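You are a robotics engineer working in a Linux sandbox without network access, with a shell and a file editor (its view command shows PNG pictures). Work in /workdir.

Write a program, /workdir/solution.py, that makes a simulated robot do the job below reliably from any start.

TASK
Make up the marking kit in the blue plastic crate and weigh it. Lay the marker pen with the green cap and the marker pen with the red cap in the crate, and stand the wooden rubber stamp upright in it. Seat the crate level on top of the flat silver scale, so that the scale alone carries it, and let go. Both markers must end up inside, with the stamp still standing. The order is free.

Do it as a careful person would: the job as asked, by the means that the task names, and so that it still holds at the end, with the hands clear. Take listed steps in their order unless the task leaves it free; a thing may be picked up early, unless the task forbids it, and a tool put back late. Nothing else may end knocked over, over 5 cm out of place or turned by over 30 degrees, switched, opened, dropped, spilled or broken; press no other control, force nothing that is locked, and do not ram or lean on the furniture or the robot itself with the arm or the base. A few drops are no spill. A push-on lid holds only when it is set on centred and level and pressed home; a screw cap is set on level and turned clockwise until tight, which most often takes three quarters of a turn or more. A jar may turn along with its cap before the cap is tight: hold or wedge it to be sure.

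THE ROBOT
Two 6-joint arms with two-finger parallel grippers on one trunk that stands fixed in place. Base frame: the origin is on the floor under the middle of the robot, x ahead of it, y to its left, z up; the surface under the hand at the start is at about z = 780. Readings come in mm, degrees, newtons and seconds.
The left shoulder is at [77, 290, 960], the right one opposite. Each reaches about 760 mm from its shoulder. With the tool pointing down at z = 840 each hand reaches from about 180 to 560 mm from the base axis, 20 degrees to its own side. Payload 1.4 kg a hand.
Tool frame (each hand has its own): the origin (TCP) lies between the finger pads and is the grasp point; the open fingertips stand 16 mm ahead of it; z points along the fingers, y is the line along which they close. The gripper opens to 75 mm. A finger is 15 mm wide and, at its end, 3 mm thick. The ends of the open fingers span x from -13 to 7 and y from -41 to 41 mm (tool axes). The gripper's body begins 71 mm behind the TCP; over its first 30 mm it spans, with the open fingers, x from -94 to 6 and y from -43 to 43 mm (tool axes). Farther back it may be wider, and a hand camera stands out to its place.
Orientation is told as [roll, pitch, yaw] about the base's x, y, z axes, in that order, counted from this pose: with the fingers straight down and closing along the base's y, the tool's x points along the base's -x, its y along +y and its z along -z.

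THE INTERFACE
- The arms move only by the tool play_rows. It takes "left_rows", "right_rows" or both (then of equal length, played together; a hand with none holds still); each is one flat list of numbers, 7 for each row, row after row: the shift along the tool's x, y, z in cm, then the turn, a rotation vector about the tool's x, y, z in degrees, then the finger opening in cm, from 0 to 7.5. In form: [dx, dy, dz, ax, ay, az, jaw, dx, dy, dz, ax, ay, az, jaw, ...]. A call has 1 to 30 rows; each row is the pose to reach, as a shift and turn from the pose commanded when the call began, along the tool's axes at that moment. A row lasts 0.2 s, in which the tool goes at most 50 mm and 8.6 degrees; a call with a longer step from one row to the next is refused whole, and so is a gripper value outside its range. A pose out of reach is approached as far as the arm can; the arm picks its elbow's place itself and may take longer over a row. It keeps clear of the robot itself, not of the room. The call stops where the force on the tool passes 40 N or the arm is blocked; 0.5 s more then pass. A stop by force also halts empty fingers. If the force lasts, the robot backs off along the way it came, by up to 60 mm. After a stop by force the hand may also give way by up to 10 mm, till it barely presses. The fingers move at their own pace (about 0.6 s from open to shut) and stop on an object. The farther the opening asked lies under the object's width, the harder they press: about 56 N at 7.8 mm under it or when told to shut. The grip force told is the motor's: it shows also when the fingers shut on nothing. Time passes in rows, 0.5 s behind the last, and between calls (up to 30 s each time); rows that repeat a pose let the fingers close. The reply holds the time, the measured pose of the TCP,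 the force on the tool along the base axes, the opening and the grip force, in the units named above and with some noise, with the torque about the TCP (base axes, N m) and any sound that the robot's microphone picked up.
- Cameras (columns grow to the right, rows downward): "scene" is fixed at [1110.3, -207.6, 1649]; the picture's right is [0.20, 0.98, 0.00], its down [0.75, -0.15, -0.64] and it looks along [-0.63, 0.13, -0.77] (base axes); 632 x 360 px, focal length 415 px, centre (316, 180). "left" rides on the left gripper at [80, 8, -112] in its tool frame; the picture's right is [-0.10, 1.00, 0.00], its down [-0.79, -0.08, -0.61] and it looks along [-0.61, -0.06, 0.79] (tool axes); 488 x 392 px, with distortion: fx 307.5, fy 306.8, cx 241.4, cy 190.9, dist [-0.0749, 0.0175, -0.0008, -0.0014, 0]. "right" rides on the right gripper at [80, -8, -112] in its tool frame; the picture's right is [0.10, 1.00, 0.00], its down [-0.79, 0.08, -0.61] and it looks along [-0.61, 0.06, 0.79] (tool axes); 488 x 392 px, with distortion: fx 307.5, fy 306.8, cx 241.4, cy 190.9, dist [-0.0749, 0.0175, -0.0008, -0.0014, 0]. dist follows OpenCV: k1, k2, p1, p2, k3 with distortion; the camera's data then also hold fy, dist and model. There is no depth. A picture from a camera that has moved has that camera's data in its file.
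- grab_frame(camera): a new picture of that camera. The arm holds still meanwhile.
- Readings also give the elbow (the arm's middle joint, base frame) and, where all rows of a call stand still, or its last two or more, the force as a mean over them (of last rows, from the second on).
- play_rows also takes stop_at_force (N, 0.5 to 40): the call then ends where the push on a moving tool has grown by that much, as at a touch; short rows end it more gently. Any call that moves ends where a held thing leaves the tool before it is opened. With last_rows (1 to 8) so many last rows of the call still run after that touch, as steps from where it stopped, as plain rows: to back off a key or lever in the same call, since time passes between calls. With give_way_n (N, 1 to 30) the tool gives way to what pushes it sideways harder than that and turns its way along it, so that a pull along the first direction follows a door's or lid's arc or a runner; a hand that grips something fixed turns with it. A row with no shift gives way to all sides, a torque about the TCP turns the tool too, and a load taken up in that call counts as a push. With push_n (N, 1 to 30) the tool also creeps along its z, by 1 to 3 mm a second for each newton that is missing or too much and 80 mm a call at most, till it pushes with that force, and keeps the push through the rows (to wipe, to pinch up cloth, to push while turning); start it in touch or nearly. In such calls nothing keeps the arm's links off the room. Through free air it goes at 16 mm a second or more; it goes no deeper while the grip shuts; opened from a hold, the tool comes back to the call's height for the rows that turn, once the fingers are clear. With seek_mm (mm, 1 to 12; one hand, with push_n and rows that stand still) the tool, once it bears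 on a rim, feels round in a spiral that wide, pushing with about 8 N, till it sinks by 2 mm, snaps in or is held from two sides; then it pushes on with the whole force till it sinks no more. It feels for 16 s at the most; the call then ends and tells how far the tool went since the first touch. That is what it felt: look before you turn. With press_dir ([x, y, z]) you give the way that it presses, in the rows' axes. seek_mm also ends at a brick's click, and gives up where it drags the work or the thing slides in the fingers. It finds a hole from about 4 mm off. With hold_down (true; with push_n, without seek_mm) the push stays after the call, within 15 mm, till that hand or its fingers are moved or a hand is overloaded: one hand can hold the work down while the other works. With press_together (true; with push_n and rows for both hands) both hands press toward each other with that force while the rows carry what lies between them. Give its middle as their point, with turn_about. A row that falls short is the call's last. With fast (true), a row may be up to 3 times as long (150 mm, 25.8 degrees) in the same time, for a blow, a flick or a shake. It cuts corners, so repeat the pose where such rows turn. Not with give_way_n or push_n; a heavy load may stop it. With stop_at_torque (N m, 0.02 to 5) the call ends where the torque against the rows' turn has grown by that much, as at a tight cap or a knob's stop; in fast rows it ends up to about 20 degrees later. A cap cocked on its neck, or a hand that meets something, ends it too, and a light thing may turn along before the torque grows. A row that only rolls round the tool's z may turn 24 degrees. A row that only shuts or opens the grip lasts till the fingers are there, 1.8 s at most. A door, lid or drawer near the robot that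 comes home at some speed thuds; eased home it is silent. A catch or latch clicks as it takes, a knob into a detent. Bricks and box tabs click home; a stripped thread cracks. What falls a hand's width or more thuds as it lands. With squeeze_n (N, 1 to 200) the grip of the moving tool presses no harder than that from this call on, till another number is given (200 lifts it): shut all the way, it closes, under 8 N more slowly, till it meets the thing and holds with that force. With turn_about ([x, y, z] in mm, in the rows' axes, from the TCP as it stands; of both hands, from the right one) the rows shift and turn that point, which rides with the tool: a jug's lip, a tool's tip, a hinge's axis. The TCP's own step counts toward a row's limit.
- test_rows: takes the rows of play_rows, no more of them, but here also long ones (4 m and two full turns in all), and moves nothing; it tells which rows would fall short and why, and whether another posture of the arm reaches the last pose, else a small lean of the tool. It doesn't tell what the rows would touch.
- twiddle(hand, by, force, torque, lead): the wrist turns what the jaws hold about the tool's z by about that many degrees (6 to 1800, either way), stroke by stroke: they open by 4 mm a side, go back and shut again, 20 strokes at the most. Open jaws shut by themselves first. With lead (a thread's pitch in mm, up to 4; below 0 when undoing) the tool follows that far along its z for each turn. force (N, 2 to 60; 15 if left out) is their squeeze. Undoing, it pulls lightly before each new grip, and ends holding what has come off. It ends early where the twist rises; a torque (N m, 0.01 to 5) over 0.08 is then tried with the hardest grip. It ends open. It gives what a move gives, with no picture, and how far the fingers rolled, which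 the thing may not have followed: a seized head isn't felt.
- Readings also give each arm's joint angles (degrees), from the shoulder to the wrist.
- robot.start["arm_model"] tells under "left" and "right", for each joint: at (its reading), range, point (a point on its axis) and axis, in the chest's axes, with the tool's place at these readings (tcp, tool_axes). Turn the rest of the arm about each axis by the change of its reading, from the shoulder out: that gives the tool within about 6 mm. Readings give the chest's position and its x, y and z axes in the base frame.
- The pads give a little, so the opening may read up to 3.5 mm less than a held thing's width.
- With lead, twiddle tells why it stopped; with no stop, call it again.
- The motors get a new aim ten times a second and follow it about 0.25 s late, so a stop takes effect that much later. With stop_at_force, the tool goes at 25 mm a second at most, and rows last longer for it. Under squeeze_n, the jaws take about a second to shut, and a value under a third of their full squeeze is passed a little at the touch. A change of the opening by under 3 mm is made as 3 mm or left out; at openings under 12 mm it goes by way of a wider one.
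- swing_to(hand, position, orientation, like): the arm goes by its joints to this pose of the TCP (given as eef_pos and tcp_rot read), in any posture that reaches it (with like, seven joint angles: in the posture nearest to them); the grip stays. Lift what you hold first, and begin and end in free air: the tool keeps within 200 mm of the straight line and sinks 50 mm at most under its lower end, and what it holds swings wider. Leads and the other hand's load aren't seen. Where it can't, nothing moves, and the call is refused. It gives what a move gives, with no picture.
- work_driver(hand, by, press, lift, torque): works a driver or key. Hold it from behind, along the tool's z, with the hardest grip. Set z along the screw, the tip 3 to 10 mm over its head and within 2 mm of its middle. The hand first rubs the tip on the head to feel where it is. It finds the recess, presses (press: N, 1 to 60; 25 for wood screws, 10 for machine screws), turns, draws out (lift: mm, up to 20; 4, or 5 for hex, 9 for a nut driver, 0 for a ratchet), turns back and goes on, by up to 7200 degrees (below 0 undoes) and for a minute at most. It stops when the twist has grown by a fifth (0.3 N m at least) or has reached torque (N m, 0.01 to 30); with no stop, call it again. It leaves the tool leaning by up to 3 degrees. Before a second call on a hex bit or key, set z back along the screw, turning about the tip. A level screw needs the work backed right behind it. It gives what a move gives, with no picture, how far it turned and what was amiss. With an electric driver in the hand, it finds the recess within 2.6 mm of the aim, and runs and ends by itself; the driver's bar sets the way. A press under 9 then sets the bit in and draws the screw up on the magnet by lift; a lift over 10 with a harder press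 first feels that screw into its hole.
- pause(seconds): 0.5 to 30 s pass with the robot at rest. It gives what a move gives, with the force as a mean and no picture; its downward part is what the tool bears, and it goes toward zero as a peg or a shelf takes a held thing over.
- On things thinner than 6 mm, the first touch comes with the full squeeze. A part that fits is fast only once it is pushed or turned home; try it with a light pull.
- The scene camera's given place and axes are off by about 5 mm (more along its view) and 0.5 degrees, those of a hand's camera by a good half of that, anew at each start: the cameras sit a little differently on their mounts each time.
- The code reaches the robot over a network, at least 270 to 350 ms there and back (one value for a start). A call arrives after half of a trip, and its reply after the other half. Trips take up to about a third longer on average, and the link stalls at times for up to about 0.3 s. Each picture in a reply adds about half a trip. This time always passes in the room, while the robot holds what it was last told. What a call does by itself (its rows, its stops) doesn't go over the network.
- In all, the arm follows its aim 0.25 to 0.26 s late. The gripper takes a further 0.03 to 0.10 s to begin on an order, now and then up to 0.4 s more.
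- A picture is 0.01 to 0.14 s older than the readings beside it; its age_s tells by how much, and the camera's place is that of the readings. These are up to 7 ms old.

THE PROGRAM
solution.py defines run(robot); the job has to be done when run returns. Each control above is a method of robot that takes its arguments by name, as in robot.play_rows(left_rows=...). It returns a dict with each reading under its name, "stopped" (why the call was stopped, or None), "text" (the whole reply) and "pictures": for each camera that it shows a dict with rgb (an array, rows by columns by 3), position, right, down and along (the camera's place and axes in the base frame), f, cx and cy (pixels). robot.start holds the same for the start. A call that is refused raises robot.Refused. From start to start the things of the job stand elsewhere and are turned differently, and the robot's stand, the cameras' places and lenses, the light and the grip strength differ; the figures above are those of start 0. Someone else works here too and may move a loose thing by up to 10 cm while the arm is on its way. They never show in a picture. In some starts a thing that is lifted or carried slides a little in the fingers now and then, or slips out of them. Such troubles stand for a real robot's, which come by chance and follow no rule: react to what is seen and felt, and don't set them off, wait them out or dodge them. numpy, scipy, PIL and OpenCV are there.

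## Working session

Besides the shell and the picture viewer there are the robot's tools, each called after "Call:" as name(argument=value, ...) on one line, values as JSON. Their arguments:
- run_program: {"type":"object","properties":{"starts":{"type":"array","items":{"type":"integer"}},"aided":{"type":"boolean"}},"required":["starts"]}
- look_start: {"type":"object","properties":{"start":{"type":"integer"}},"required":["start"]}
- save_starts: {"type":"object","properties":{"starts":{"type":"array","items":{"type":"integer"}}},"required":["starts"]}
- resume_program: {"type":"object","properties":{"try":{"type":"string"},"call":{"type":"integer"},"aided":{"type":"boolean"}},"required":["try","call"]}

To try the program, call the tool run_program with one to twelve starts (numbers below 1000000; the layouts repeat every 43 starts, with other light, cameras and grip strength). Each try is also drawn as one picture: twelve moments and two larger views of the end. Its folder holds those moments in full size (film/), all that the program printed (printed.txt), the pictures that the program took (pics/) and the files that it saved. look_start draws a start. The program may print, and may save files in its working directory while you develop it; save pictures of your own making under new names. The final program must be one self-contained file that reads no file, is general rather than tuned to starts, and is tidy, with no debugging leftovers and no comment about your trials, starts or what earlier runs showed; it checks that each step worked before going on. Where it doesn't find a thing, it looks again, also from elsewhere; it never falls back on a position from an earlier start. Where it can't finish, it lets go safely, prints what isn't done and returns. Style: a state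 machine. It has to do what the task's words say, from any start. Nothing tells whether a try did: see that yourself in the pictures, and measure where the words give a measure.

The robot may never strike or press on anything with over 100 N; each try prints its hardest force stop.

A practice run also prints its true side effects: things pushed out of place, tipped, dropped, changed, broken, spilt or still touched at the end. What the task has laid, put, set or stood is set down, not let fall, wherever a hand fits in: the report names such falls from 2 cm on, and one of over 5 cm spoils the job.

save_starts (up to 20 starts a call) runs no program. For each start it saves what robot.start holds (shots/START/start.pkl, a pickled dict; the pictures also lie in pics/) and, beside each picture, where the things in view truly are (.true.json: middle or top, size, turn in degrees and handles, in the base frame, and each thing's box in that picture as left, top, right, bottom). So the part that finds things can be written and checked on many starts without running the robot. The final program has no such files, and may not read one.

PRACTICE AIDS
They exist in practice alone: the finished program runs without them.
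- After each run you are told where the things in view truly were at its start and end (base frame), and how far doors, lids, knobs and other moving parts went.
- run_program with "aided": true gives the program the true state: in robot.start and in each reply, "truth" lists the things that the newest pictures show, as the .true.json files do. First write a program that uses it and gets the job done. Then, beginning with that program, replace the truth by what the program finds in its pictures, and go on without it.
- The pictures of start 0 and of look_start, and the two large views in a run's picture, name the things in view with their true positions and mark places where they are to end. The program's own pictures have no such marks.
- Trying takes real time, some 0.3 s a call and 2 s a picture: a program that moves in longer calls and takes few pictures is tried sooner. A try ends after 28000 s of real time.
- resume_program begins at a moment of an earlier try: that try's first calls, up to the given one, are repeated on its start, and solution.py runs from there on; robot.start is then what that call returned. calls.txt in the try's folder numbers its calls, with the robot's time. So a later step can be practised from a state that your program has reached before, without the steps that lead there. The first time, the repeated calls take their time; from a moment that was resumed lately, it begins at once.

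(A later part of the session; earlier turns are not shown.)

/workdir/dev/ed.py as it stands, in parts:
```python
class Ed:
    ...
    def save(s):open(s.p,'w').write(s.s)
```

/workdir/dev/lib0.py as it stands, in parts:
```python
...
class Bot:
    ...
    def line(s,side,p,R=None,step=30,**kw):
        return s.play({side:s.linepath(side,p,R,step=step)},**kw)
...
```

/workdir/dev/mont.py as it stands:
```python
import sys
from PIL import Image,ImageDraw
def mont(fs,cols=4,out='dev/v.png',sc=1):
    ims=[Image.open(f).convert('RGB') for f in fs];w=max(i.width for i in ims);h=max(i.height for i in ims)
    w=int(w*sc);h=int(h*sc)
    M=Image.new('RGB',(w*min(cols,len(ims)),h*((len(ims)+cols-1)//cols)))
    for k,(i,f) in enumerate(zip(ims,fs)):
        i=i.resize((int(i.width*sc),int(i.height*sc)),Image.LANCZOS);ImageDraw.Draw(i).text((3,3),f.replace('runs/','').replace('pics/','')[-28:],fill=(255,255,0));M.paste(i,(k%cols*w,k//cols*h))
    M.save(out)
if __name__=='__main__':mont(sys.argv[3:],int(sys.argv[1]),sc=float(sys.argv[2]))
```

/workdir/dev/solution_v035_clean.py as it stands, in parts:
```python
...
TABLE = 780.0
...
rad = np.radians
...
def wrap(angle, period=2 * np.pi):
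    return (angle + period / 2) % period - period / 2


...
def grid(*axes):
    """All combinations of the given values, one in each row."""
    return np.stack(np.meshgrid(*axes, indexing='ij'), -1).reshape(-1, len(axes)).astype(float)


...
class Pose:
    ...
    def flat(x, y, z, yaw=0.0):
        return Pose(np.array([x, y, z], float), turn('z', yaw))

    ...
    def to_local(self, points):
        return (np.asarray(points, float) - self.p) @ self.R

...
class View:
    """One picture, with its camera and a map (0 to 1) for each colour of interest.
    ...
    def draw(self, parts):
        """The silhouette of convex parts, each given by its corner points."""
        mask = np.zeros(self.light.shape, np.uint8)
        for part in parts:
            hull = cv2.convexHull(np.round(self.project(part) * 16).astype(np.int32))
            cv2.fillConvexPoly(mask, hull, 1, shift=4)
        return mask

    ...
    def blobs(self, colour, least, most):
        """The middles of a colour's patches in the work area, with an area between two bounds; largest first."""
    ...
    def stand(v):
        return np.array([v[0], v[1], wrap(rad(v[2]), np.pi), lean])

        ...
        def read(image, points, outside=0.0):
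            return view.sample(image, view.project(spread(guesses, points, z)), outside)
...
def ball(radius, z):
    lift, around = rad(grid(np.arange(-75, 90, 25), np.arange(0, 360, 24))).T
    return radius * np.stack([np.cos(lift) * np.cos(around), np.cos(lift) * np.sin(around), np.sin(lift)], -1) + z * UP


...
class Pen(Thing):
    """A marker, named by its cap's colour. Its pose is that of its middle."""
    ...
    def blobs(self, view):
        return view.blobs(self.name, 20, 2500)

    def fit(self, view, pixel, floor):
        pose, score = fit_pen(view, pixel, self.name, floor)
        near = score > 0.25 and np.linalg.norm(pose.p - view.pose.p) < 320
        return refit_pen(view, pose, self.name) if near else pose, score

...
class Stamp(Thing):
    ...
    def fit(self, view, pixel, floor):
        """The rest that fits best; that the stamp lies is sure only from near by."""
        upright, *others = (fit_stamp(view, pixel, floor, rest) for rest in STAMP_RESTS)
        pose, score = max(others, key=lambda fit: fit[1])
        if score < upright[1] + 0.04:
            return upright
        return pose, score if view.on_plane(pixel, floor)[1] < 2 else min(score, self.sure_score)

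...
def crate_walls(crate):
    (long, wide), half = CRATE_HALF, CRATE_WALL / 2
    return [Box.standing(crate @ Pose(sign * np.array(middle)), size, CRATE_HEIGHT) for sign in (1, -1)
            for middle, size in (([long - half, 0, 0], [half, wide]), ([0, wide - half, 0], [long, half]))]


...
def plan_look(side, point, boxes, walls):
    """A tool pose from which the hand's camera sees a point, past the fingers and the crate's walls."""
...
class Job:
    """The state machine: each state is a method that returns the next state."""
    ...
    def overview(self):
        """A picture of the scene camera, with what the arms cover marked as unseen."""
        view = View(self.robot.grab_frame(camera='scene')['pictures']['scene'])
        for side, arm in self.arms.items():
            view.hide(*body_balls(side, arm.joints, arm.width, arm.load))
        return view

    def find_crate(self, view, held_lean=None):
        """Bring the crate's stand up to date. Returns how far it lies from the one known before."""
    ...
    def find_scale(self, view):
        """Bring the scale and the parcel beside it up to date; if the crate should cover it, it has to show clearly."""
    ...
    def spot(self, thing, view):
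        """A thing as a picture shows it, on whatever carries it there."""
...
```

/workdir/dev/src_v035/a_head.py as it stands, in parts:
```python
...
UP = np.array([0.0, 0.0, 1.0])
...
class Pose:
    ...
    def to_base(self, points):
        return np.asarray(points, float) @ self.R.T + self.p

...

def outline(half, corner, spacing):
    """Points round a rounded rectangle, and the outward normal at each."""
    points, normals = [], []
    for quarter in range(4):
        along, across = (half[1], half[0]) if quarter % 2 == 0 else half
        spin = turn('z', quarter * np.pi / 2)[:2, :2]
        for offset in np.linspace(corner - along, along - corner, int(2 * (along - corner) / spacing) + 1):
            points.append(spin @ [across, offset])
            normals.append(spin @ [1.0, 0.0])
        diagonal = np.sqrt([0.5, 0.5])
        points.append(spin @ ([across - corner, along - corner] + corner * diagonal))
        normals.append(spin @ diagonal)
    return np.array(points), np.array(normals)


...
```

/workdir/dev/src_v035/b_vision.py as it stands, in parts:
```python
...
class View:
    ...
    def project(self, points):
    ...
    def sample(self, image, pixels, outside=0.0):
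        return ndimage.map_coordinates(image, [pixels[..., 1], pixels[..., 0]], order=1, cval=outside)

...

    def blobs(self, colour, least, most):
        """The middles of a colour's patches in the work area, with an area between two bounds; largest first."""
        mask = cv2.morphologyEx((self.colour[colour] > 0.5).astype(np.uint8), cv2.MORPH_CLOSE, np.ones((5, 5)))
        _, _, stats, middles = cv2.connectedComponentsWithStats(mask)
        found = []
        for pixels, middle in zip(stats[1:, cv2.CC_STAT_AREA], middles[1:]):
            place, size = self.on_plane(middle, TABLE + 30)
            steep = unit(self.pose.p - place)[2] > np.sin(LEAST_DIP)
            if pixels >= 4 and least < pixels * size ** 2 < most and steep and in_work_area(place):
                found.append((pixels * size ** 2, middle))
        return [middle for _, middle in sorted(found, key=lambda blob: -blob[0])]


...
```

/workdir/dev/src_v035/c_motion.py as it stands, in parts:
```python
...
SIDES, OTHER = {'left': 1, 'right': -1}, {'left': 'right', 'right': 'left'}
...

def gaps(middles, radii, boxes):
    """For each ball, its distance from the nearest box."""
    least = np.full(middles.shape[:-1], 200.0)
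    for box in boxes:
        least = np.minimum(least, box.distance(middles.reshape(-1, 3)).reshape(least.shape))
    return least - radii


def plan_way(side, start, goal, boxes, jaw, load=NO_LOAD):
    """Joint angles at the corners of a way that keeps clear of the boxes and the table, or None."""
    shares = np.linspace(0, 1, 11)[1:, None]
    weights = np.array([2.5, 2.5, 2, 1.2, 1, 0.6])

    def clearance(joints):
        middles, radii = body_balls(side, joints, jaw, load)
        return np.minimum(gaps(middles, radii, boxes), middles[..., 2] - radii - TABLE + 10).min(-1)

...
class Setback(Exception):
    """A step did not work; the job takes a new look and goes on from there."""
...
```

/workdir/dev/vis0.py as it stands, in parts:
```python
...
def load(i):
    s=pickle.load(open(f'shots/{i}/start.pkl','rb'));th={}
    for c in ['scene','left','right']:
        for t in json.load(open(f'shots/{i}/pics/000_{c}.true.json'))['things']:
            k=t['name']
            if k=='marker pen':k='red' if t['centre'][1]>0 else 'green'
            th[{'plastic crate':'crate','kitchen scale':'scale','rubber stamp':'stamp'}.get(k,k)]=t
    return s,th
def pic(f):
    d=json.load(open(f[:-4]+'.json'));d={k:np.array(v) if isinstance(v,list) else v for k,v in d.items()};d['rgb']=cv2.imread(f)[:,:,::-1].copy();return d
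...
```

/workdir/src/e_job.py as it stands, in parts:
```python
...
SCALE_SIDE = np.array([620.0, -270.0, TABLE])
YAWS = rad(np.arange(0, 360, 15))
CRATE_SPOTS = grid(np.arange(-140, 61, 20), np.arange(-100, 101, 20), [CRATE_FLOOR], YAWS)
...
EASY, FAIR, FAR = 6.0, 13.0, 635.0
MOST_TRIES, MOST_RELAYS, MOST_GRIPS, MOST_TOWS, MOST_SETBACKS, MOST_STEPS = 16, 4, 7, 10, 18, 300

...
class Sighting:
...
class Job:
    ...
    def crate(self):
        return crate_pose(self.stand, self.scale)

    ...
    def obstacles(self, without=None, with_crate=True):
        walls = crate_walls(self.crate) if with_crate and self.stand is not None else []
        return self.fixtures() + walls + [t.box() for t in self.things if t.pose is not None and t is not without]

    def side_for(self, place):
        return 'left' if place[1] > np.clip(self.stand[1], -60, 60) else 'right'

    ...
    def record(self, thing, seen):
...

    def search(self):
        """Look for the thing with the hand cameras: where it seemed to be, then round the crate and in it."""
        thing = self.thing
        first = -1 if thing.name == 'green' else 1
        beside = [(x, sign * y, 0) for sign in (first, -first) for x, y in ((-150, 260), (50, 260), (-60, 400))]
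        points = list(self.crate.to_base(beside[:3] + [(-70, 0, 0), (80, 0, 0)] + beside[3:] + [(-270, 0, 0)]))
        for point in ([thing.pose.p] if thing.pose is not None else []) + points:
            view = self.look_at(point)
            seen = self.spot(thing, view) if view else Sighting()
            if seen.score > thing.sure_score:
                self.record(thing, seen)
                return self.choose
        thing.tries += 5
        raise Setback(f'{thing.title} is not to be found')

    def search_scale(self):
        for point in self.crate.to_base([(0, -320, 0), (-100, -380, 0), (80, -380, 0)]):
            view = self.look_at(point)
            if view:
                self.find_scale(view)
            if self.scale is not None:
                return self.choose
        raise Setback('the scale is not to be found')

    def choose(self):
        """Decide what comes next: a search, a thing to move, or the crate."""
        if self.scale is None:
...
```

```bash
cd /workdir; cat > dev/t16.py <<'E'
exec(open('dev/hp.py').read())
P='runs/037_start1001/pics/'
pen=Pen('green')
for f in ['000_scene','001_scene','007_scene','000_right','010_right','012_right','016_right']:
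    v=View(pic(P+f+'.png'))
    out=[]
    for px in pen.blobs(v):
        pose,s=pen.fit(v,px,TABLE)
        out.append((px.round(),pose.p.round(),round(s,2)))
    print(f,out)
from PIL import Image
im=Image.open(P+'007_scene.png').crop((200,90,310,170)).resize((880,640),Image.NEAREST)
v=View(pic(P+'007_scene.png'))
g=Image.fromarray((v.colour['green']*255).astype(np.uint8)).crop((200,90,310,170)).resize((880,640),Image.NEAREST)
M=Image.new('RGB',(1760,640));M.paste(im,(0,0));M.paste(g,(880,0));M.save('dev/v.png')
E
python dev/t16.py
```

```text
000_scene []
001_scene []
007_scene []
000_right [(array([  6., 138.]), array([ 423., -350.,  789.]), 0.85), (array([ 39., 205.]), array([ 423., -351.,  789.]), 0.85)]
010_right [(array([170., 248.]), array([ 432., -387.,  789.]), 0.34)]
012_right []
016_right [(array([429., 198.]), array([ 406., -336.,  792.]), 0.34)]
```

View /workdir/dev/v.png

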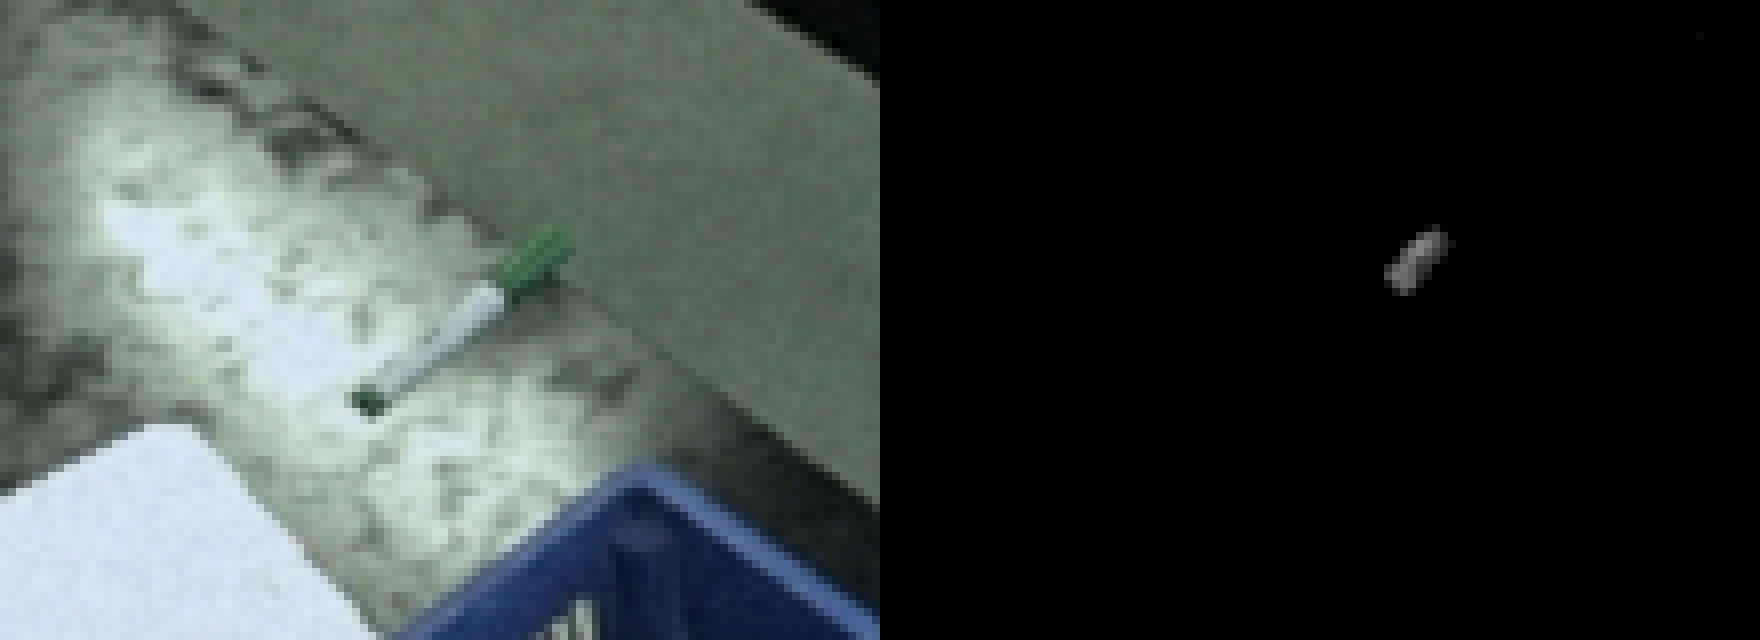

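```bash
cd /workdir; ls shots | wc -l; ls shots | sort -n | tr '\n' ' '; echo; cat dev/tv.py; cat dev/build.sh; cat dev/s.sh
```

```text
79
0 1 2 3 4 5 6 7 8 9 10 11 12 13 14 15 16 17 18 19 20 21 22 23 24 25 26 27 28 29 30 31 32 33 34 35 36 43 44 45 46 47 48 49 50 51 52 53 54 55 56 57 58 59 60 61 62 63 64 65 66 67 68 69 70 71 72 74 78 86 88 91 93 94 96 97 98 100 104 
import time,sys,os
from multiprocessing import Pool
exec(open('dev/vis0.py').read())
for f in 'a_head b_vision c_motion'.split():exec(open(f'src/{f}.py').read())
cv2.setNumThreads(1)
def err(p,t,per):
    if p is None:return 999,999
    return np.linalg.norm(p.p[:2]-t['centre'][:2]),abs(np.degrees(wrap(p.yaw-rad(t['yaw']),rad(per))))
def one(i):
    s,th=load(i);v=View(s['pictures']['scene'])
    for k,t in load(i%43)[1].items():th.setdefault(k,t)
    for side in SIDES:v.hide(*body_balls(side,inverse(side,np.array(s[side+'_eef_pos']),Rotation.from_euler('xyz',s[side+'_tcp_rot'],degrees=True).as_matrix()@FINGERS_DOWN)[0],75))
    st=fit_crate(v,None,0.);c=None if st is None else crate_pose(st)
    sc,q=fit_plate(v,SCALE_HALF,798,np.array([620,-270.]),270)
    lb,ql=fit_plate(v,LABEL_HALF,844,sc.p+[100,-260,0],150,True)
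    g,qg=fit_pen(v,'green',780);r,qr=fit_pen(v,'red',780);t,qs=fit_stamp(v,780)
    h=v.hidden.copy();v.hidden=h|v.draw([at_height(Pose.flat(*th['scale']['centre'],rad(th['scale']['yaw']+90)).to_base(SCALE_TOP*1.1)[:,:2],790)])
    f,qf=fit_plate(v,SCALE_HALF,798,np.array([620,-270.]),270)
    th['scale']['yaw']+=90
    return i,err(c,th['crate'],180),(*err(sc,th['scale'],180),q),(*err(g,th['green'],360),qg),(*err(r,th['red'],360),qr),(*err(t,th['stamp'],180),qs),(*(lb.p-sc.p)[:2],np.degrees(lb.yaw),ql),(*f.p[:2],qf)
if __name__=='__main__':
    R=Pool(2).map(one,sorted(int(d) for d in os.listdir('shots')));pickle.dump(R,open('dev/tv.pkl','wb'))
    for k,n in enumerate(['crate','scale','green','red','stamp'],1):
        e=np.array([r[k] for r in R]);ok=(e[:,0]<30)&((e[:,1]<15)|(n=='stamp'))
        print(n,'ok',ok.sum(),'of',len(R),'max err %.0f %.0f'%(e[ok,0].max(),e[ok,1].max()),'low scores',np.sort(e[ok,-1])[:8].round(2),'bad:',[(r[0],*np.round(r[k],2).tolist()) for r,o in zip(R,ok) if not o])
    print('false scale',sorted([(round(r[7][2],2),r[0],int(r[7][0]),int(r[7][1])) for r in R])[::-1][:10])
    L={}
    for r in R:L.setdefault(r[0]%43,[]).append('%d,%d,%d/%.2f'%r[6])
    print(' | '.join('%d: '%k+' '.join(v) for k,v in L.items()))
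#!/bin/bash
cd /workdir
python3 - "$1" <<'P'
import sys
parts=[open(f'src/{f}.py').read().strip('\n') for f in 'a_head b_vision c_motion d_plan e_job'.split()]
if sys.argv[1]=='dev':parts.append(open('dev/hook.py').read().strip('\n'))
open('solution.py','w').write('\n\n\n'.join(parts)+'\n')
P
python3 -c "import solution" && wc -l solution.py
#!/bin/bash
# short summary of logs: dev/s.sh runs/009*
for d in "$@"; do echo "== $d"; grep -E "^[a-z]|!!|STOPPED|SHORT|plan cost|thud|sound" $d/log.txt | grep -vE "^(choose|survey|begin|carry|draw_crate|lower_crate|raise_crate)" | sed -E 's/ t=[0-9]+//; s/^ +//; s/plan cost/c/; s/into=True tool//; s/into=False tool/RELAY/' | tr '\n' ';' | cut -c1-1500; echo; done
```

Call:
save_starts(starts=[500,501,502,503,504,505,506,507,508,509,510,511,512,513,514,515,516,517,518,519])

```text
shots/500: start.pkl, pics/000_scene.true.json, pics/000_right.true.json, pics/000_left.true.json
shots/501: start.pkl, pics/000_scene.true.json, pics/000_right.true.json, pics/000_left.true.json
shots/502: start.pkl, pics/000_scene.true.json, pics/000_right.true.json, pics/000_left.true.json
shots/503: start.pkl, pics/000_scene.true.json, pics/000_right.true.json, pics/000_left.true.json
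shots/504: start.pkl, pics/000_scene.true.json, pics/000_right.true.json, pics/000_left.true.json
shots/505: start.pkl, pics/000_scene.true.json, pics/000_right.true.json, pics/000_left.true.json
shots/506: start.pkl, pics/000_scene.true.json, pics/000_right.true.json, pics/000_left.true.json
shots/507: start.pkl, pics/000_scene.true.json, pics/000_right.true.json, pics/000_left.true.json
shots/508: start.pkl, pics/000_scene.true.json, pics/000_right.true.json, pics/000_left.true.json
shots/509: start.pkl, pics/000_scene.true.json, pics/000_right.true.json, pics/000_left.true.json
shots/510: start.pkl, pics/000_scene.true.json, pics/000_right.true.json, pics/000_left.true.json
shots/511: start.pkl, pics/000_scene.true.json, pics/000_right.true.json, pics/000_left.true.json
shots/512: start.pkl, pics/000_scene.true.json, pics/000_right.true.json, pics/000_left.true.json
shots/513: start.pkl, pics/000_scene.true.json, pics/000_right.true.json, pics/000_left.true.json
shots/514: start.pkl, pics/000_scene.true.json, pics/000_right.true.json, pics/000_left.true.json
shots/515: start.pkl, pics/000_scene.true.json, pics/000_right.true.json, pics/000_left.true.json
shots/516: start.pkl, pics/000_scene.true.json, pics/000_right.true.json, pics/000_left.true.json
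shots/517: start.pkl, pics/000_scene.true.json, pics/000_right.true.json, pics/000_left.true.json
shots/518: start.pkl, pics/000_scene.true.json, pics/000_right.true.json, pics/000_left.true.json
shots/519: start.pkl, pics/000_scene.true.json, pics/000_right.true.json, pics/000_left.true.json
```

```bash
cd /workdir; cat > dev/tv2.py <<'E'
import time,sys,os,glob
from multiprocessing import Pool
exec(open('dev/vis0.py').read())
S=os.environ.get('SRC','src')
for f in 'a_head b_vision c_motion d_plan e_job'.split():exec(open(f'{S}/{f}.py').read())
cv2.setNumThreads(1)
class Stub:
    def __init__(s,start):s.start=start
    def grab_frame(s,camera):return s.start
def truth(i):
    th=load(i)[1]
    for j in os.listdir('shots'):
        if int(j)%43==i%43:
            for k,t in load(int(j))[1].items():th.setdefault(k,t)
    return th
def one(i):
    s=load(i)[0];th=truth(i);job=Job(Stub(s));v=job.overview();out={}
    try:job.find_crate(v)
    except Setback:return i,{'crate':(999,0,0,0)}
    out['crate']=(np.linalg.norm(job.stand[:2]-th['crate']['centre'][:2]),1,0,0)
    job.find_scale(v)
    out['scale']=(999 if job.scale is None else np.linalg.norm(job.scale.p[:2]-th['scale']['centre'][:2]),1,0,0)
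    for t in job.things:
        if t.name not in th:continue
        seen=job.spot(t,v);c=np.array(th[t.name]['centre'])
        near=v.draw([c+ball(75,0)])>0
        col=v.colour['wood' if t.name=='stamp' else t.name]
        out[t.name]=(999 if seen.pose is None else np.linalg.norm(seen.pose.p[:2]-c[:2]),seen.score,float(np.sort(col[near])[-8]),float(v.hidden[near].mean()))
    return i,out
if __name__=='__main__':
    ids=[int(a) for a in sys.argv[1:]] or sorted(int(d) for d in os.listdir('shots'))
    R=Pool(2).map(one,ids);pickle.dump(R,open('dev/tv2.pkl','wb'))
    for n,lim in (('crate',0),('scale',0),('green',.45),('red',.45),('stamp',.62)):
        rows=[(i,*o[n]) for i,o in R if n in o]
        bad=[(r[0],int(r[1]),*[round(float(x),2) for x in r[2:]]) for r in rows if r[1]>30 or r[2]<=lim]
        print(n,len(rows)-len(bad),'of',len(rows),'bad (start,err,score,tint,hidden):',bad)
E
time python dev/tv2.py
```

```text
crate 99 of 99 bad (start,err,score,tint,hidden): []
scale 99 of 99 bad (start,err,score,tint,hidden): []
green 94 of 99 bad (start,err,score,tint,hidden): [(35, 999, 0.0, 0.0, 0.0), (69, 15, 0.39, 1.0, 0.0), (72, 26, 0.31, 0.69, 0.0), (98, 33, 0.54, 0.89, 0.0), (503, 32, 0.73, 1.0, 0.0)]
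red 97 of 99 bad (start,err,score,tint,hidden): [(100, 21, 0.39, 0.58, 0.0), (519, 10, 0.43, 0.58, 0.0)]
stamp 68 of 99 bad (start,err,score,tint,hidden): [(0, 999, 0.0, 1.0, 0.0), (2, 19, 0.62, 1.0, 0.0), (4, 25, 0.62, 1.0, 0.0), (6, 11, 0.35, 1.0, 0.0), (7, 21, 0.52, 1.0, 0.0), (8, 50, 0.79, 1.0, 0.0), (15, 36, 0.39, 1.0, 0.0), (18, 30, 0.8, 1.0, 0.0), (20, 23, 0.62, 1.0, 0.0), (24, 16, 0.62, 1.0, 0.0), (29, 6, 0.62, 1.0, 0.0), (32, 25, 0.62, 1.0, 0.0), (33, 999, 0.0, 0.78, 0.0), (34, 999, 0.0, 1.0, 0.0), (45, 31, 0.62, 1.0, 0.0), (47, 19, 0.62, 1.0, 0.0), (56, 17, 0.62, 1.0, 0.0), (70, 4, 0.62, 1.0, 0.0), (71, 8, 0.62, 1.0, 0.0), (86, 999, 0.0, 1.0, 0.0), (88, 22, 0.62, 1.0, 0.0), (96, 28, 0.62, 1.0, 0.0), (104, 4, 0.62, 1.0, 0.0), (504, 14, 0.62, 1.0, 0.0), (507, 28, 0.62, 1.0, 0.0), (511, 15, 0.31, 1.0, 0.0), (513, 9, 0.41, 1.0, 0.0), (514, 35, 0.31, 0.97, 0.0), (515, 10, 0.53, 1.0, 0.0), (517, 18, 0.56, 1.0, 0.0), (518, 999, 0.0, 1.0, 0.0)]
real	2m27.550s
user	4m38.343s
sys	0m0.898s
```

```bash
cd /workdir; cat > dev/t17.py <<'E'
__name__='x'
exec(open('dev/tv2.py').read())
import matplotlib;matplotlib.use('Agg');import matplotlib.pyplot as plt
fig,ax=plt.subplots(1,2,figsize=(15,7.5))
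seen=set()
for i in sorted(int(d) for d in os.listdir('shots')):
    if i%43 in seen:continue
    seen.add(i%43);th=truth(i);c=Pose.flat(*th['crate']['centre'][:2],TABLE,wrap(rad(th['crate']['yaw']),np.pi))
    for k,col in (('green','g'),('red','r'),('stamp','orange'),('scale','gray'),('crate','b')):
        if k in th:
            p=np.array(th[k]['centre']);ax[0].plot(-p[1],p[0],'o',color=col);q=c.to_local(p);ax[1].plot(-q[1],q[0],'o',color=col)
for x,y in ((-150,260),(50,260),(-60,400),(-270,0)):
    ax[1].plot([y,-y],[x,x],'k+',ms=20)
for a in ax:a.set_aspect('equal');a.grid()
print(len(seen));plt.tight_layout();plt.savefig('dev/v.png',dpi=80)
E
python dev/t17.py 2>&1 | tail -3
```

```text
    import matplotlib;matplotlib.use('Agg');import matplotlib.pyplot as plt
    ^^^^^^^^^^^^^^^^^
ModuleNotFoundError: No module named 'matplotlib'
```

```bash
cd /workdir; cat > dev/t17.py <<'E'
__name__='x'
import sys;sys.modules['x']=sys.modules['__main__']
exec(open('dev/tv2.py').read())
im=np.full((700,1400,3),255,np.uint8)
A=lambda p:(int(350-p[1]*.55),int(690-(p[0]-0)*.7))
B=lambda p:(int(1050-p[1]*.6),int(300-p[0]*.6))
for x in range(0,1000,100):cv2.line(im,A((x,600)),A((x,-600)),(225,)*3);cv2.putText(im,str(x),A((x,620)),0,.4,(0,0,0))
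for y in range(-600,601,100):cv2.line(im,A((0,y)),A((950,y)),(225,)*3);cv2.putText(im,str(y),A((0,y)),0,.4,(0,0,0))
for x in range(-500,500,100):cv2.line(im,B((x,550)),B((x,-550)),(225,)*3);cv2.putText(im,str(x),B((x,570)),0,.4,(0,0,0))
for y in range(-500,501,100):cv2.line(im,B((-500,y)),B((450,y)),(225,)*3);cv2.putText(im,str(y),B((-520,y)),0,.4,(0,0,0))
seen=set()
for i in sorted(int(d) for d in os.listdir('shots')):
    if i%43 in seen:continue
    seen.add(i%43);th=truth(i);c=Pose.flat(*th['crate']['centre'][:2],TABLE,wrap(rad(th['crate']['yaw']),np.pi))
    for k,col in (('green',(0,160,0)),('red',(0,0,220)),('stamp',(0,150,255)),('scale',(130,)*3),('crate',(220,0,0))):
        if k in th:
            p=np.array(th[k]['centre']);cv2.circle(im,A(p),4,col,-1);cv2.circle(im,B(c.to_local(p)),4,col,-1)
for x,y in ((-150,260),(50,260),(-60,400),(-270,0)):
    for s in (1,-1):cv2.drawMarker(im,B((x,s*y)),(0,0,0))
print(len(seen));cv2.imwrite('dev/v.png',im)
E
python dev/t17.py 2>&1 | tail -3
```

```text
43
```

View /workdir/dev/v.png

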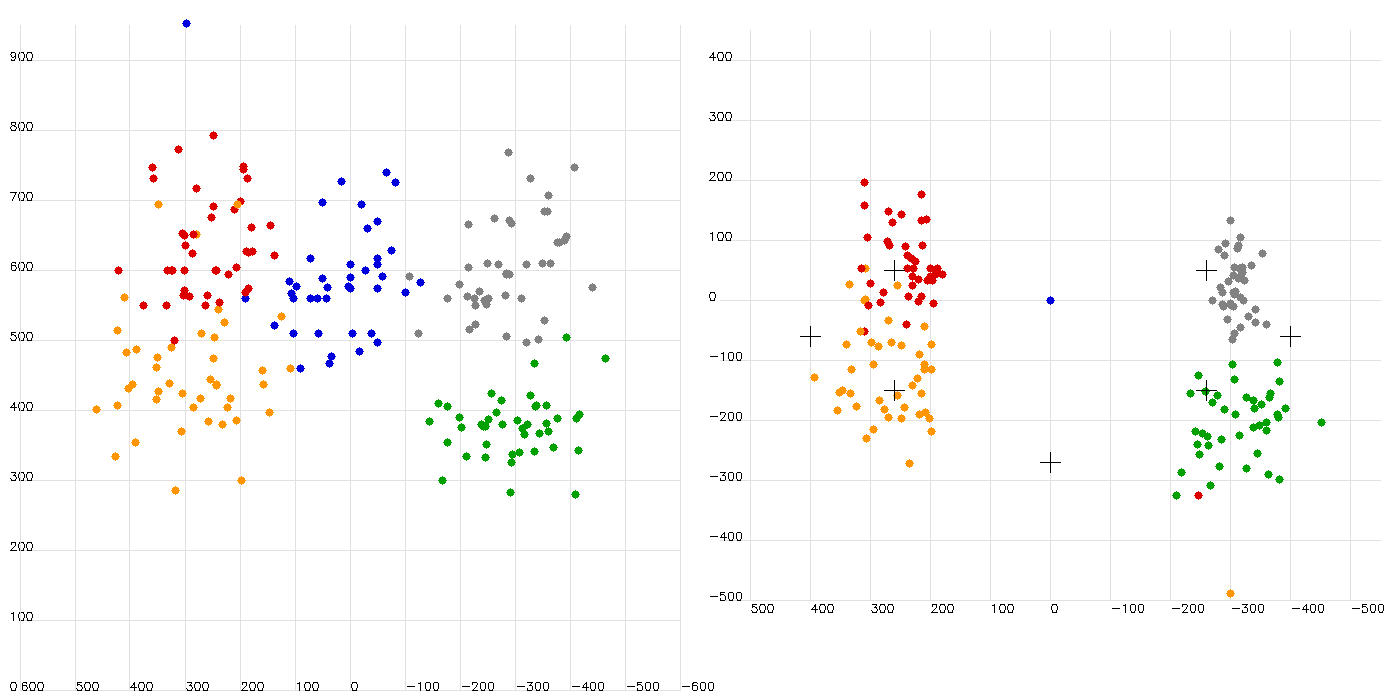

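```bash
cd /workdir; python dev/mont.py 3 1.0 shots/{0,33,34,86,518,35}/pics/000_scene.png
```

```text
(no output)
```

View /workdir/dev/v.png

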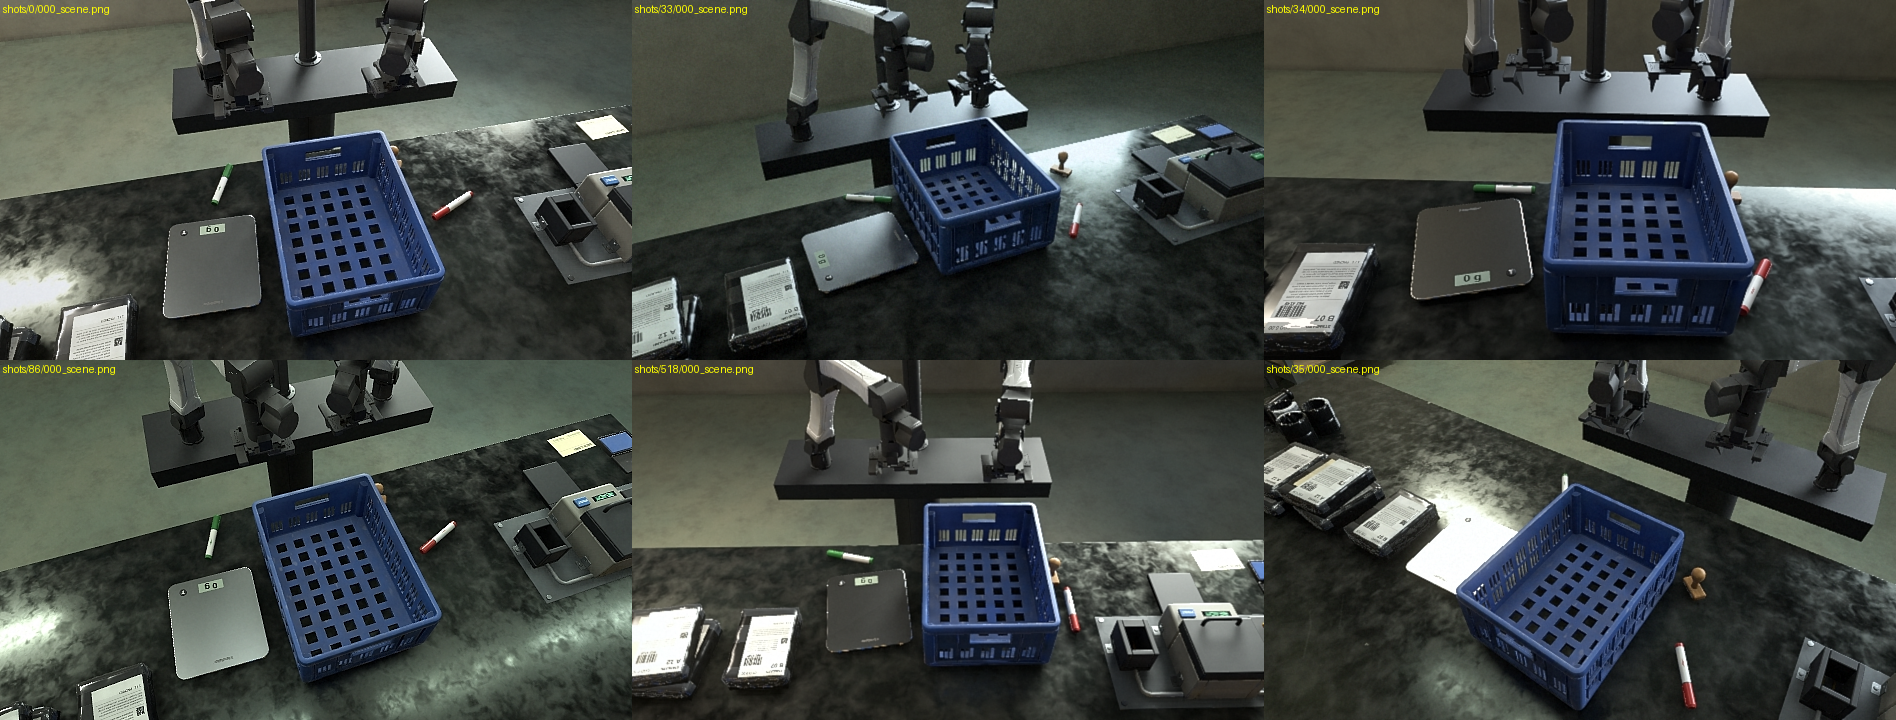

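```bash
cd /workdir; python - <<'E'
import re
p='src/e_job.py';s=open(p).read()
a=s.index('    def search(self):');b=s.index('    def search_scale(self):')
s=s[:a]+'''    def search(self):
        """Look for the thing with the hand cameras: where it seemed to be, then outward over what is still unseen.

        A doubtful sighting gets a look of its own, and each search looks at other points.
        """
        thing, walls, looked = self.thing, crate_walls(self.crate), []
        unseen = SEARCH_AREA + np.random.default_rng(thing.tries).uniform(-20, 20, SEARCH_AREA.shape) * (1 - UP)
        unseen = unseen[gaps(unseen, 0, walls) > 25]
        first = point = self.crate.to_base(FIRST_LOOKS[thing.name]) if thing.pose is None else thing.pose.p
        while len(unseen) and len(looked) < MOST_LOOKS:
            view = self.look_at(point)
            seen = self.spot(thing, view) if view else Sighting()
            if seen.score > thing.sure_score:
                self.record(thing, seen)
                return self.choose
            looked.append(point)
            if seen.pose is not None and np.linalg.norm(looked - seen.pose.p, axis=1).min() > 50:
                point = seen.pose.p
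            else:
                covered = np.linalg.norm(unseen - point, axis=1) < 50
                unseen = unseen[~(covered | view.shows(unseen, walls) if view else covered)]
                point = min(unseen, key=lambda place: np.linalg.norm([place - first, place - point]), default=None)
        thing.tries += 6
        raise Setback(f'{thing.title} is not to be found')

'''+s[b:]
s=s.replace("YAWS = rad(","""SEARCH_AREA = grid(np.arange(290, 800, 70), np.arange(-490, 491, 70), [TABLE + 20])
FIRST_LOOKS = {'green': (-200, -270, 0), 'red': (50, 260, 0), 'stamp': (-150, 260, 0)}
YAWS = rad(""",1)
s=s.replace("MOST_TRIES, MOST_RELAYS, MOST_GRIPS, MOST_TOWS, MOST_SETBACKS, MOST_STEPS = 16, 4, 7, 10, 18, 300","MOST_TRIES, MOST_LOOKS, MOST_RELAYS, MOST_GRIPS, MOST_TOWS, MOST_SETBACKS, MOST_STEPS = 16, 26, 4, 7, 10, 18, 300")
open(p,'w').write(s)
p='src/b_vision.py';s=open(p).read()
s=s.replace('''    def blobs(self, colour, least, most):''','''    def shows(self, points, walls):
        """Whether points lie near by, well inside what this picture shows, and not behind a wall."""
        clear = cv2.erode(1 - self.hidden, np.ones((25, 25)), borderValue=0)
        rays = self.pose.p - points
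        lines = points + np.linspace(0, 1, 30)[:, None, None] * rays
        return ((self.sample(clear, self.project(points)) > 0) & (np.linalg.norm(rays, axis=1) < 520)
                & (gaps(lines, 0, walls).min(0) > 8))

    def blobs(self, colour, least, most):''',1)
open(p,'w').write(s)
# gaps belongs with the geometry now
p='src/c_motion.py';s=open(p).read()
a=s.index('def gaps(');b=s.index('def plan_way(');g=s[a:b];open(p,'w').write(s[:a]+s[b:])
p='src/a_head.py';s=open(p).read();s=s.replace('def outline(',g+'def outline(',1);open(p,'w').write(s)
E
cat > dev/t18.py <<'E'
# geometric test of the search: how many looks till each place has been shown
import sys
src=open('dev/tv2.py').read().split("if __name__")[0];exec(src)
def geo(i):
    s=load(i)[0];th=truth(i);job=Job(Stub(s));v=job.overview();job.find_crate(v);job.find_scale(v)
    job.near_edge,job.left_edge=job.stand[0]-170,job.stand[1]+230
    out=[]
    for thing in job.things:
        views=[];sides=[]
        def look_at(point):
            side=job.side_for(point);c=plan_look(side,point,job.obstacles(),crate_walls(job.crate))
            if not np.isfinite(c.cost):views.append(None);return None
            p=dict(s['pictures'][side]);ax=np.array([[-.1*SIDES[side],1,0],[-.79,-.08*SIDES[side],-.61],[-.61,-.06*SIDES[side],.79]]).T
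            cam=c.tool@Pose(np.array([80,8*SIDES[side],-112.]),Rotation.from_matrix(ax).as_matrix())
            p.update(position=cam.p,right=cam.R[:,0],down=cam.R[:,1],along=cam.R[:,2]);w=View(p)
            finger=np.vstack([grid([-9,8],[-1.5,5],[17]),grid([-45,6],[-1.5,30],[-60])])+[0,37.5,0]
            w.hidden=w.draw([c.tool.to_base(q) for q in [finger,finger*[1,-1,1],grid([-95,6],[-68,68],[-59,-110])]])
            views.append(w);sides.append(side[0]);return w
        job.look_at=look_at;job.spot=lambda t,v:Sighting();job.thing=thing
        try:job.search()
        except Setback:pass
        walls=crate_walls(job.crate);c=np.array([th[thing.name]['centre']])
        hit=[k+1 for k,w in enumerate(views) if w and w.shows(c,walls)[0]]
        cells=grid(np.arange(300,760,20),np.arange(-460,461,20),[TABLE+15]);cells=cells[gaps(cells,0,walls)>30]
        cov=np.any([w.shows(cells,walls) for w in views if w],0).mean()
        out.append(f"{thing.name[0]}: hit{hit[:3]} n{len(views)} none{views.count(None)} cov{cov:.2f} sw{sum(a!=b for a,b in zip(sides,sides[1:]))}")
    return i,out
if __name__=='__main__':
    for i,o in Pool(2).map(geo,[int(a) for a in sys.argv[1:]]):print(i,' | '.join(o))
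E
time python dev/t18.py 0 12 33 35 20 7
```

```text
0 g: hit[1, 2, 3] n23 none0 cov0.99 sw1 | r: hit[1, 4, 8] n25 none0 cov0.99 sw4 | s: hit[2, 6] n21 none0 cov0.99 sw1
12 g: hit[3, 4] n20 none0 cov0.99 sw2 | r: hit[1, 4, 5] n23 none0 cov1.00 sw3 | s: hit[2, 6] n21 none0 cov0.99 sw2
33 g: hit[1, 2, 4] n25 none0 cov0.98 sw3 | r: hit[1, 2, 4] n23 none0 cov0.98 sw5 | s: hit[2, 4, 5] n23 none0 cov0.97 sw3
35 g: hit[3, 4, 6] n22 none0 cov0.99 sw1 | r: hit[1, 2, 5] n20 none0 cov0.99 sw3 | s: hit[1] n21 none0 cov0.99 sw2
20 g: hit[1, 5] n22 none0 cov0.98 sw5 | r: hit[1, 2, 3] n24 none0 cov0.98 sw3 | s: hit[1, 2, 3] n26 none0 cov0.99 sw3
7 g: hit[1, 2, 8] n22 none0 cov1.00 sw3 | r: hit[1, 2, 3] n20 none0 cov0.99 sw2 | s: hit[1, 2, 3] n24 none0 cov1.00 sw4
real	0m34.257s
user	1m6.032s
sys	0m1.110s
```

```bash
cd /workdir; dev/build.sh dev; cat dev/hook.py | head -70
```

```text
1859 solution.py

# ======== dev hook
import time as _time
_T={};_DQ=False
_L=open('log.txt','w')
def _log(*a):
    print(*a,file=_L,flush=True)
def _f(v,n=0):return '['+' '.join('%.*f'%(n,x) for x in np.ravel(v))+']'
def _truth(r):
    for t in r.get('truth') or []:
        k={'plastic crate':'crate','kitchen scale':'scale','rubber stamp':'stamp'}.get(t['name'],t['name'])
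        if k=='marker pen':
            c=np.array(t['centre']);known=[n for n in('red','green') if n in _T]
            pens=[u for u in r['truth'] if u['name']=='marker pen']
            if len(known)<2:k='red' if c[1]>0 else 'green'
            elif len(pens)==2:
                o=np.array([u for u in pens if u is not t][0]['centre']);P=_T.get('_p') or {n:np.array(_T[n]['centre']) for n in known}
                d=lambda a,b:np.sqrt(np.linalg.norm(a-b))
                k='red' if d(c,P['red'])+d(o,P['green'])<d(c,P['green'])+d(o,P['red']) else 'green'
            else:
                k=min(known,key=lambda n:np.linalg.norm(c-_T[n]['centre']))
                if _T.get('_held') in known and np.linalg.norm(c-_T[k]['centre'])>15:k=_T['_held']
        _T[k]=t
    if 'red' in _T and 'green' in _T:_T['_p']={n:np.array(_T[n]['centre']) for n in('red','green')}
class _Robot:
    def __init__(s,r):s.r=r;s.start=r.start;s.Refused=r.Refused;s.n=0;s.last=r.start;s.pics=0;s.t=0;_truth(r.start)
    def __getattr__(s,k):
        def f(**kw):
            r=getattr(s.r,k)(**kw);s.n+=1;s.last=r;s.t=r.get('clock',s.t);_truth(r)
            if k=='grab_frame':s.pics+=1;_log('   #%d pic %s'%(s.n,kw['camera']))
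            if r.get('stopped'):_log('   #%d STOPPED'%s.n,r['stopped'])
            for x in r:
                if ' hand' in x:_log('   #%d SHORT'%s.n,x,r[x])
            if 'sound' in r.get('text','') or 'thud' in r.get('text',''):_log('   #%d'%s.n,[l for l in r['text'].split('\n') if 'sound' in l or 'thud' in l])
            return r
        return f
def _wrap_state(name):
    g=getattr(Job,name)
    def f(self):
        _log('%s #%d t=%.0f'%(name,self.robot.n,self.robot.t),self.thing.name if self.thing and name in('pick','search','rake') else '')
        if name=='pick':
            _T['_held']=self.thing.name
            _log('   plan cost %.1f tilt %.0f into=%s tool'%(self.move.cost,np.degrees(np.arccos(min(1,-self.move.grasp.tool.R[2,2]))),self.move.into_crate),_f(self.move.grasp.tool.p),self.move.side[0]+' sq%d roll %d'%(self.move.grasp.squeeze,np.degrees(np.arcsin(self.move.grasp.tool.R[2,1]))))
        if name=='set_down':_log('   plan cost %.1f tilt %.0f'%(self.landing.cost,np.degrees(np.arccos(min(1,-self.landing.tool.R[2,2])))),'at',_f(self.crate.to_local(self.landing.thing.p)))
        if name=='grip_crate':_log('   goal',_f(self.goal*[1,1,57.3,57.3]))
        try:return g(self)
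        except Exception as e:_log('   !!',repr(e));raise
    f.__name__=name;setattr(Job,name,f)
for _n in 'begin survey search search_scale choose choose_thing rake pick carry set_down tow_crate grip_crate raise_crate draw_crate lower_crate check_kit recover finish'.split():_wrap_state(_n)
_spot=Job.spot
def _spot2(self,thing,view):
    s=_spot(self,thing,view);pose,score=s.pose,s.score;t=_T.get(thing.name);o='   spot %s %.2f'%(thing.name,score)
    if pose is not None:
        c=pose.to_base(UP*39*(thing.name=='stamp'))
        o+=' '+_f(pose.p)+' yaw %.0f up %.1f%s'%(np.degrees(pose.yaw),pose.R[2,2],' IN'*s.inside)
        if t:o+=' err '+_f(c[:2]-t['centre'][:2])+' %.0f'%np.degrees(wrap(pose.yaw-rad(t['yaw']),np.pi))
    if t:o+=' | true %s tilt %s'%(_f(t['centre']),t.get('tilt'))
    _log(o);return s
Job.spot=_spot2
_fc=Job.find_crate
def _fc2(self,view,*a):
    c=_fc(self,view,*a);t=_T.get('crate');o='   crate '+_f(self.stand*[1,1,57.3,57.3],1)
    if t:o+=' err '+_f(self.crate.to_base([0,0,85])-t['centre'])+' %.1f'%np.degrees(wrap(self.stand[2]-rad(t['yaw']),np.pi))+' tilt %s'%t.get('tilt')
    if self.arm is not None and len(self.arm.load) and self.thing.name in _T:
        t=_T[self.thing.name];h=self.hold.p if self.thing.name!='stamp' else self.hold.to_base(UP*39)
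        o+='\n   held: model '+_f(h)+' true '+_f(self.arm.pose.to_local(t['centre']))+' tilt %s'%t.get('tilt')
    if a and 'scale' in _T:o+=' scale '+_f(_T['scale']['centre'][:2])+(' stamp %s'%_T['stamp'].get('tilt') if 'stamp' in _T else '')
    _log(o);return c
Job.find_crate=_fc2
def _logged(name,fmt):
```

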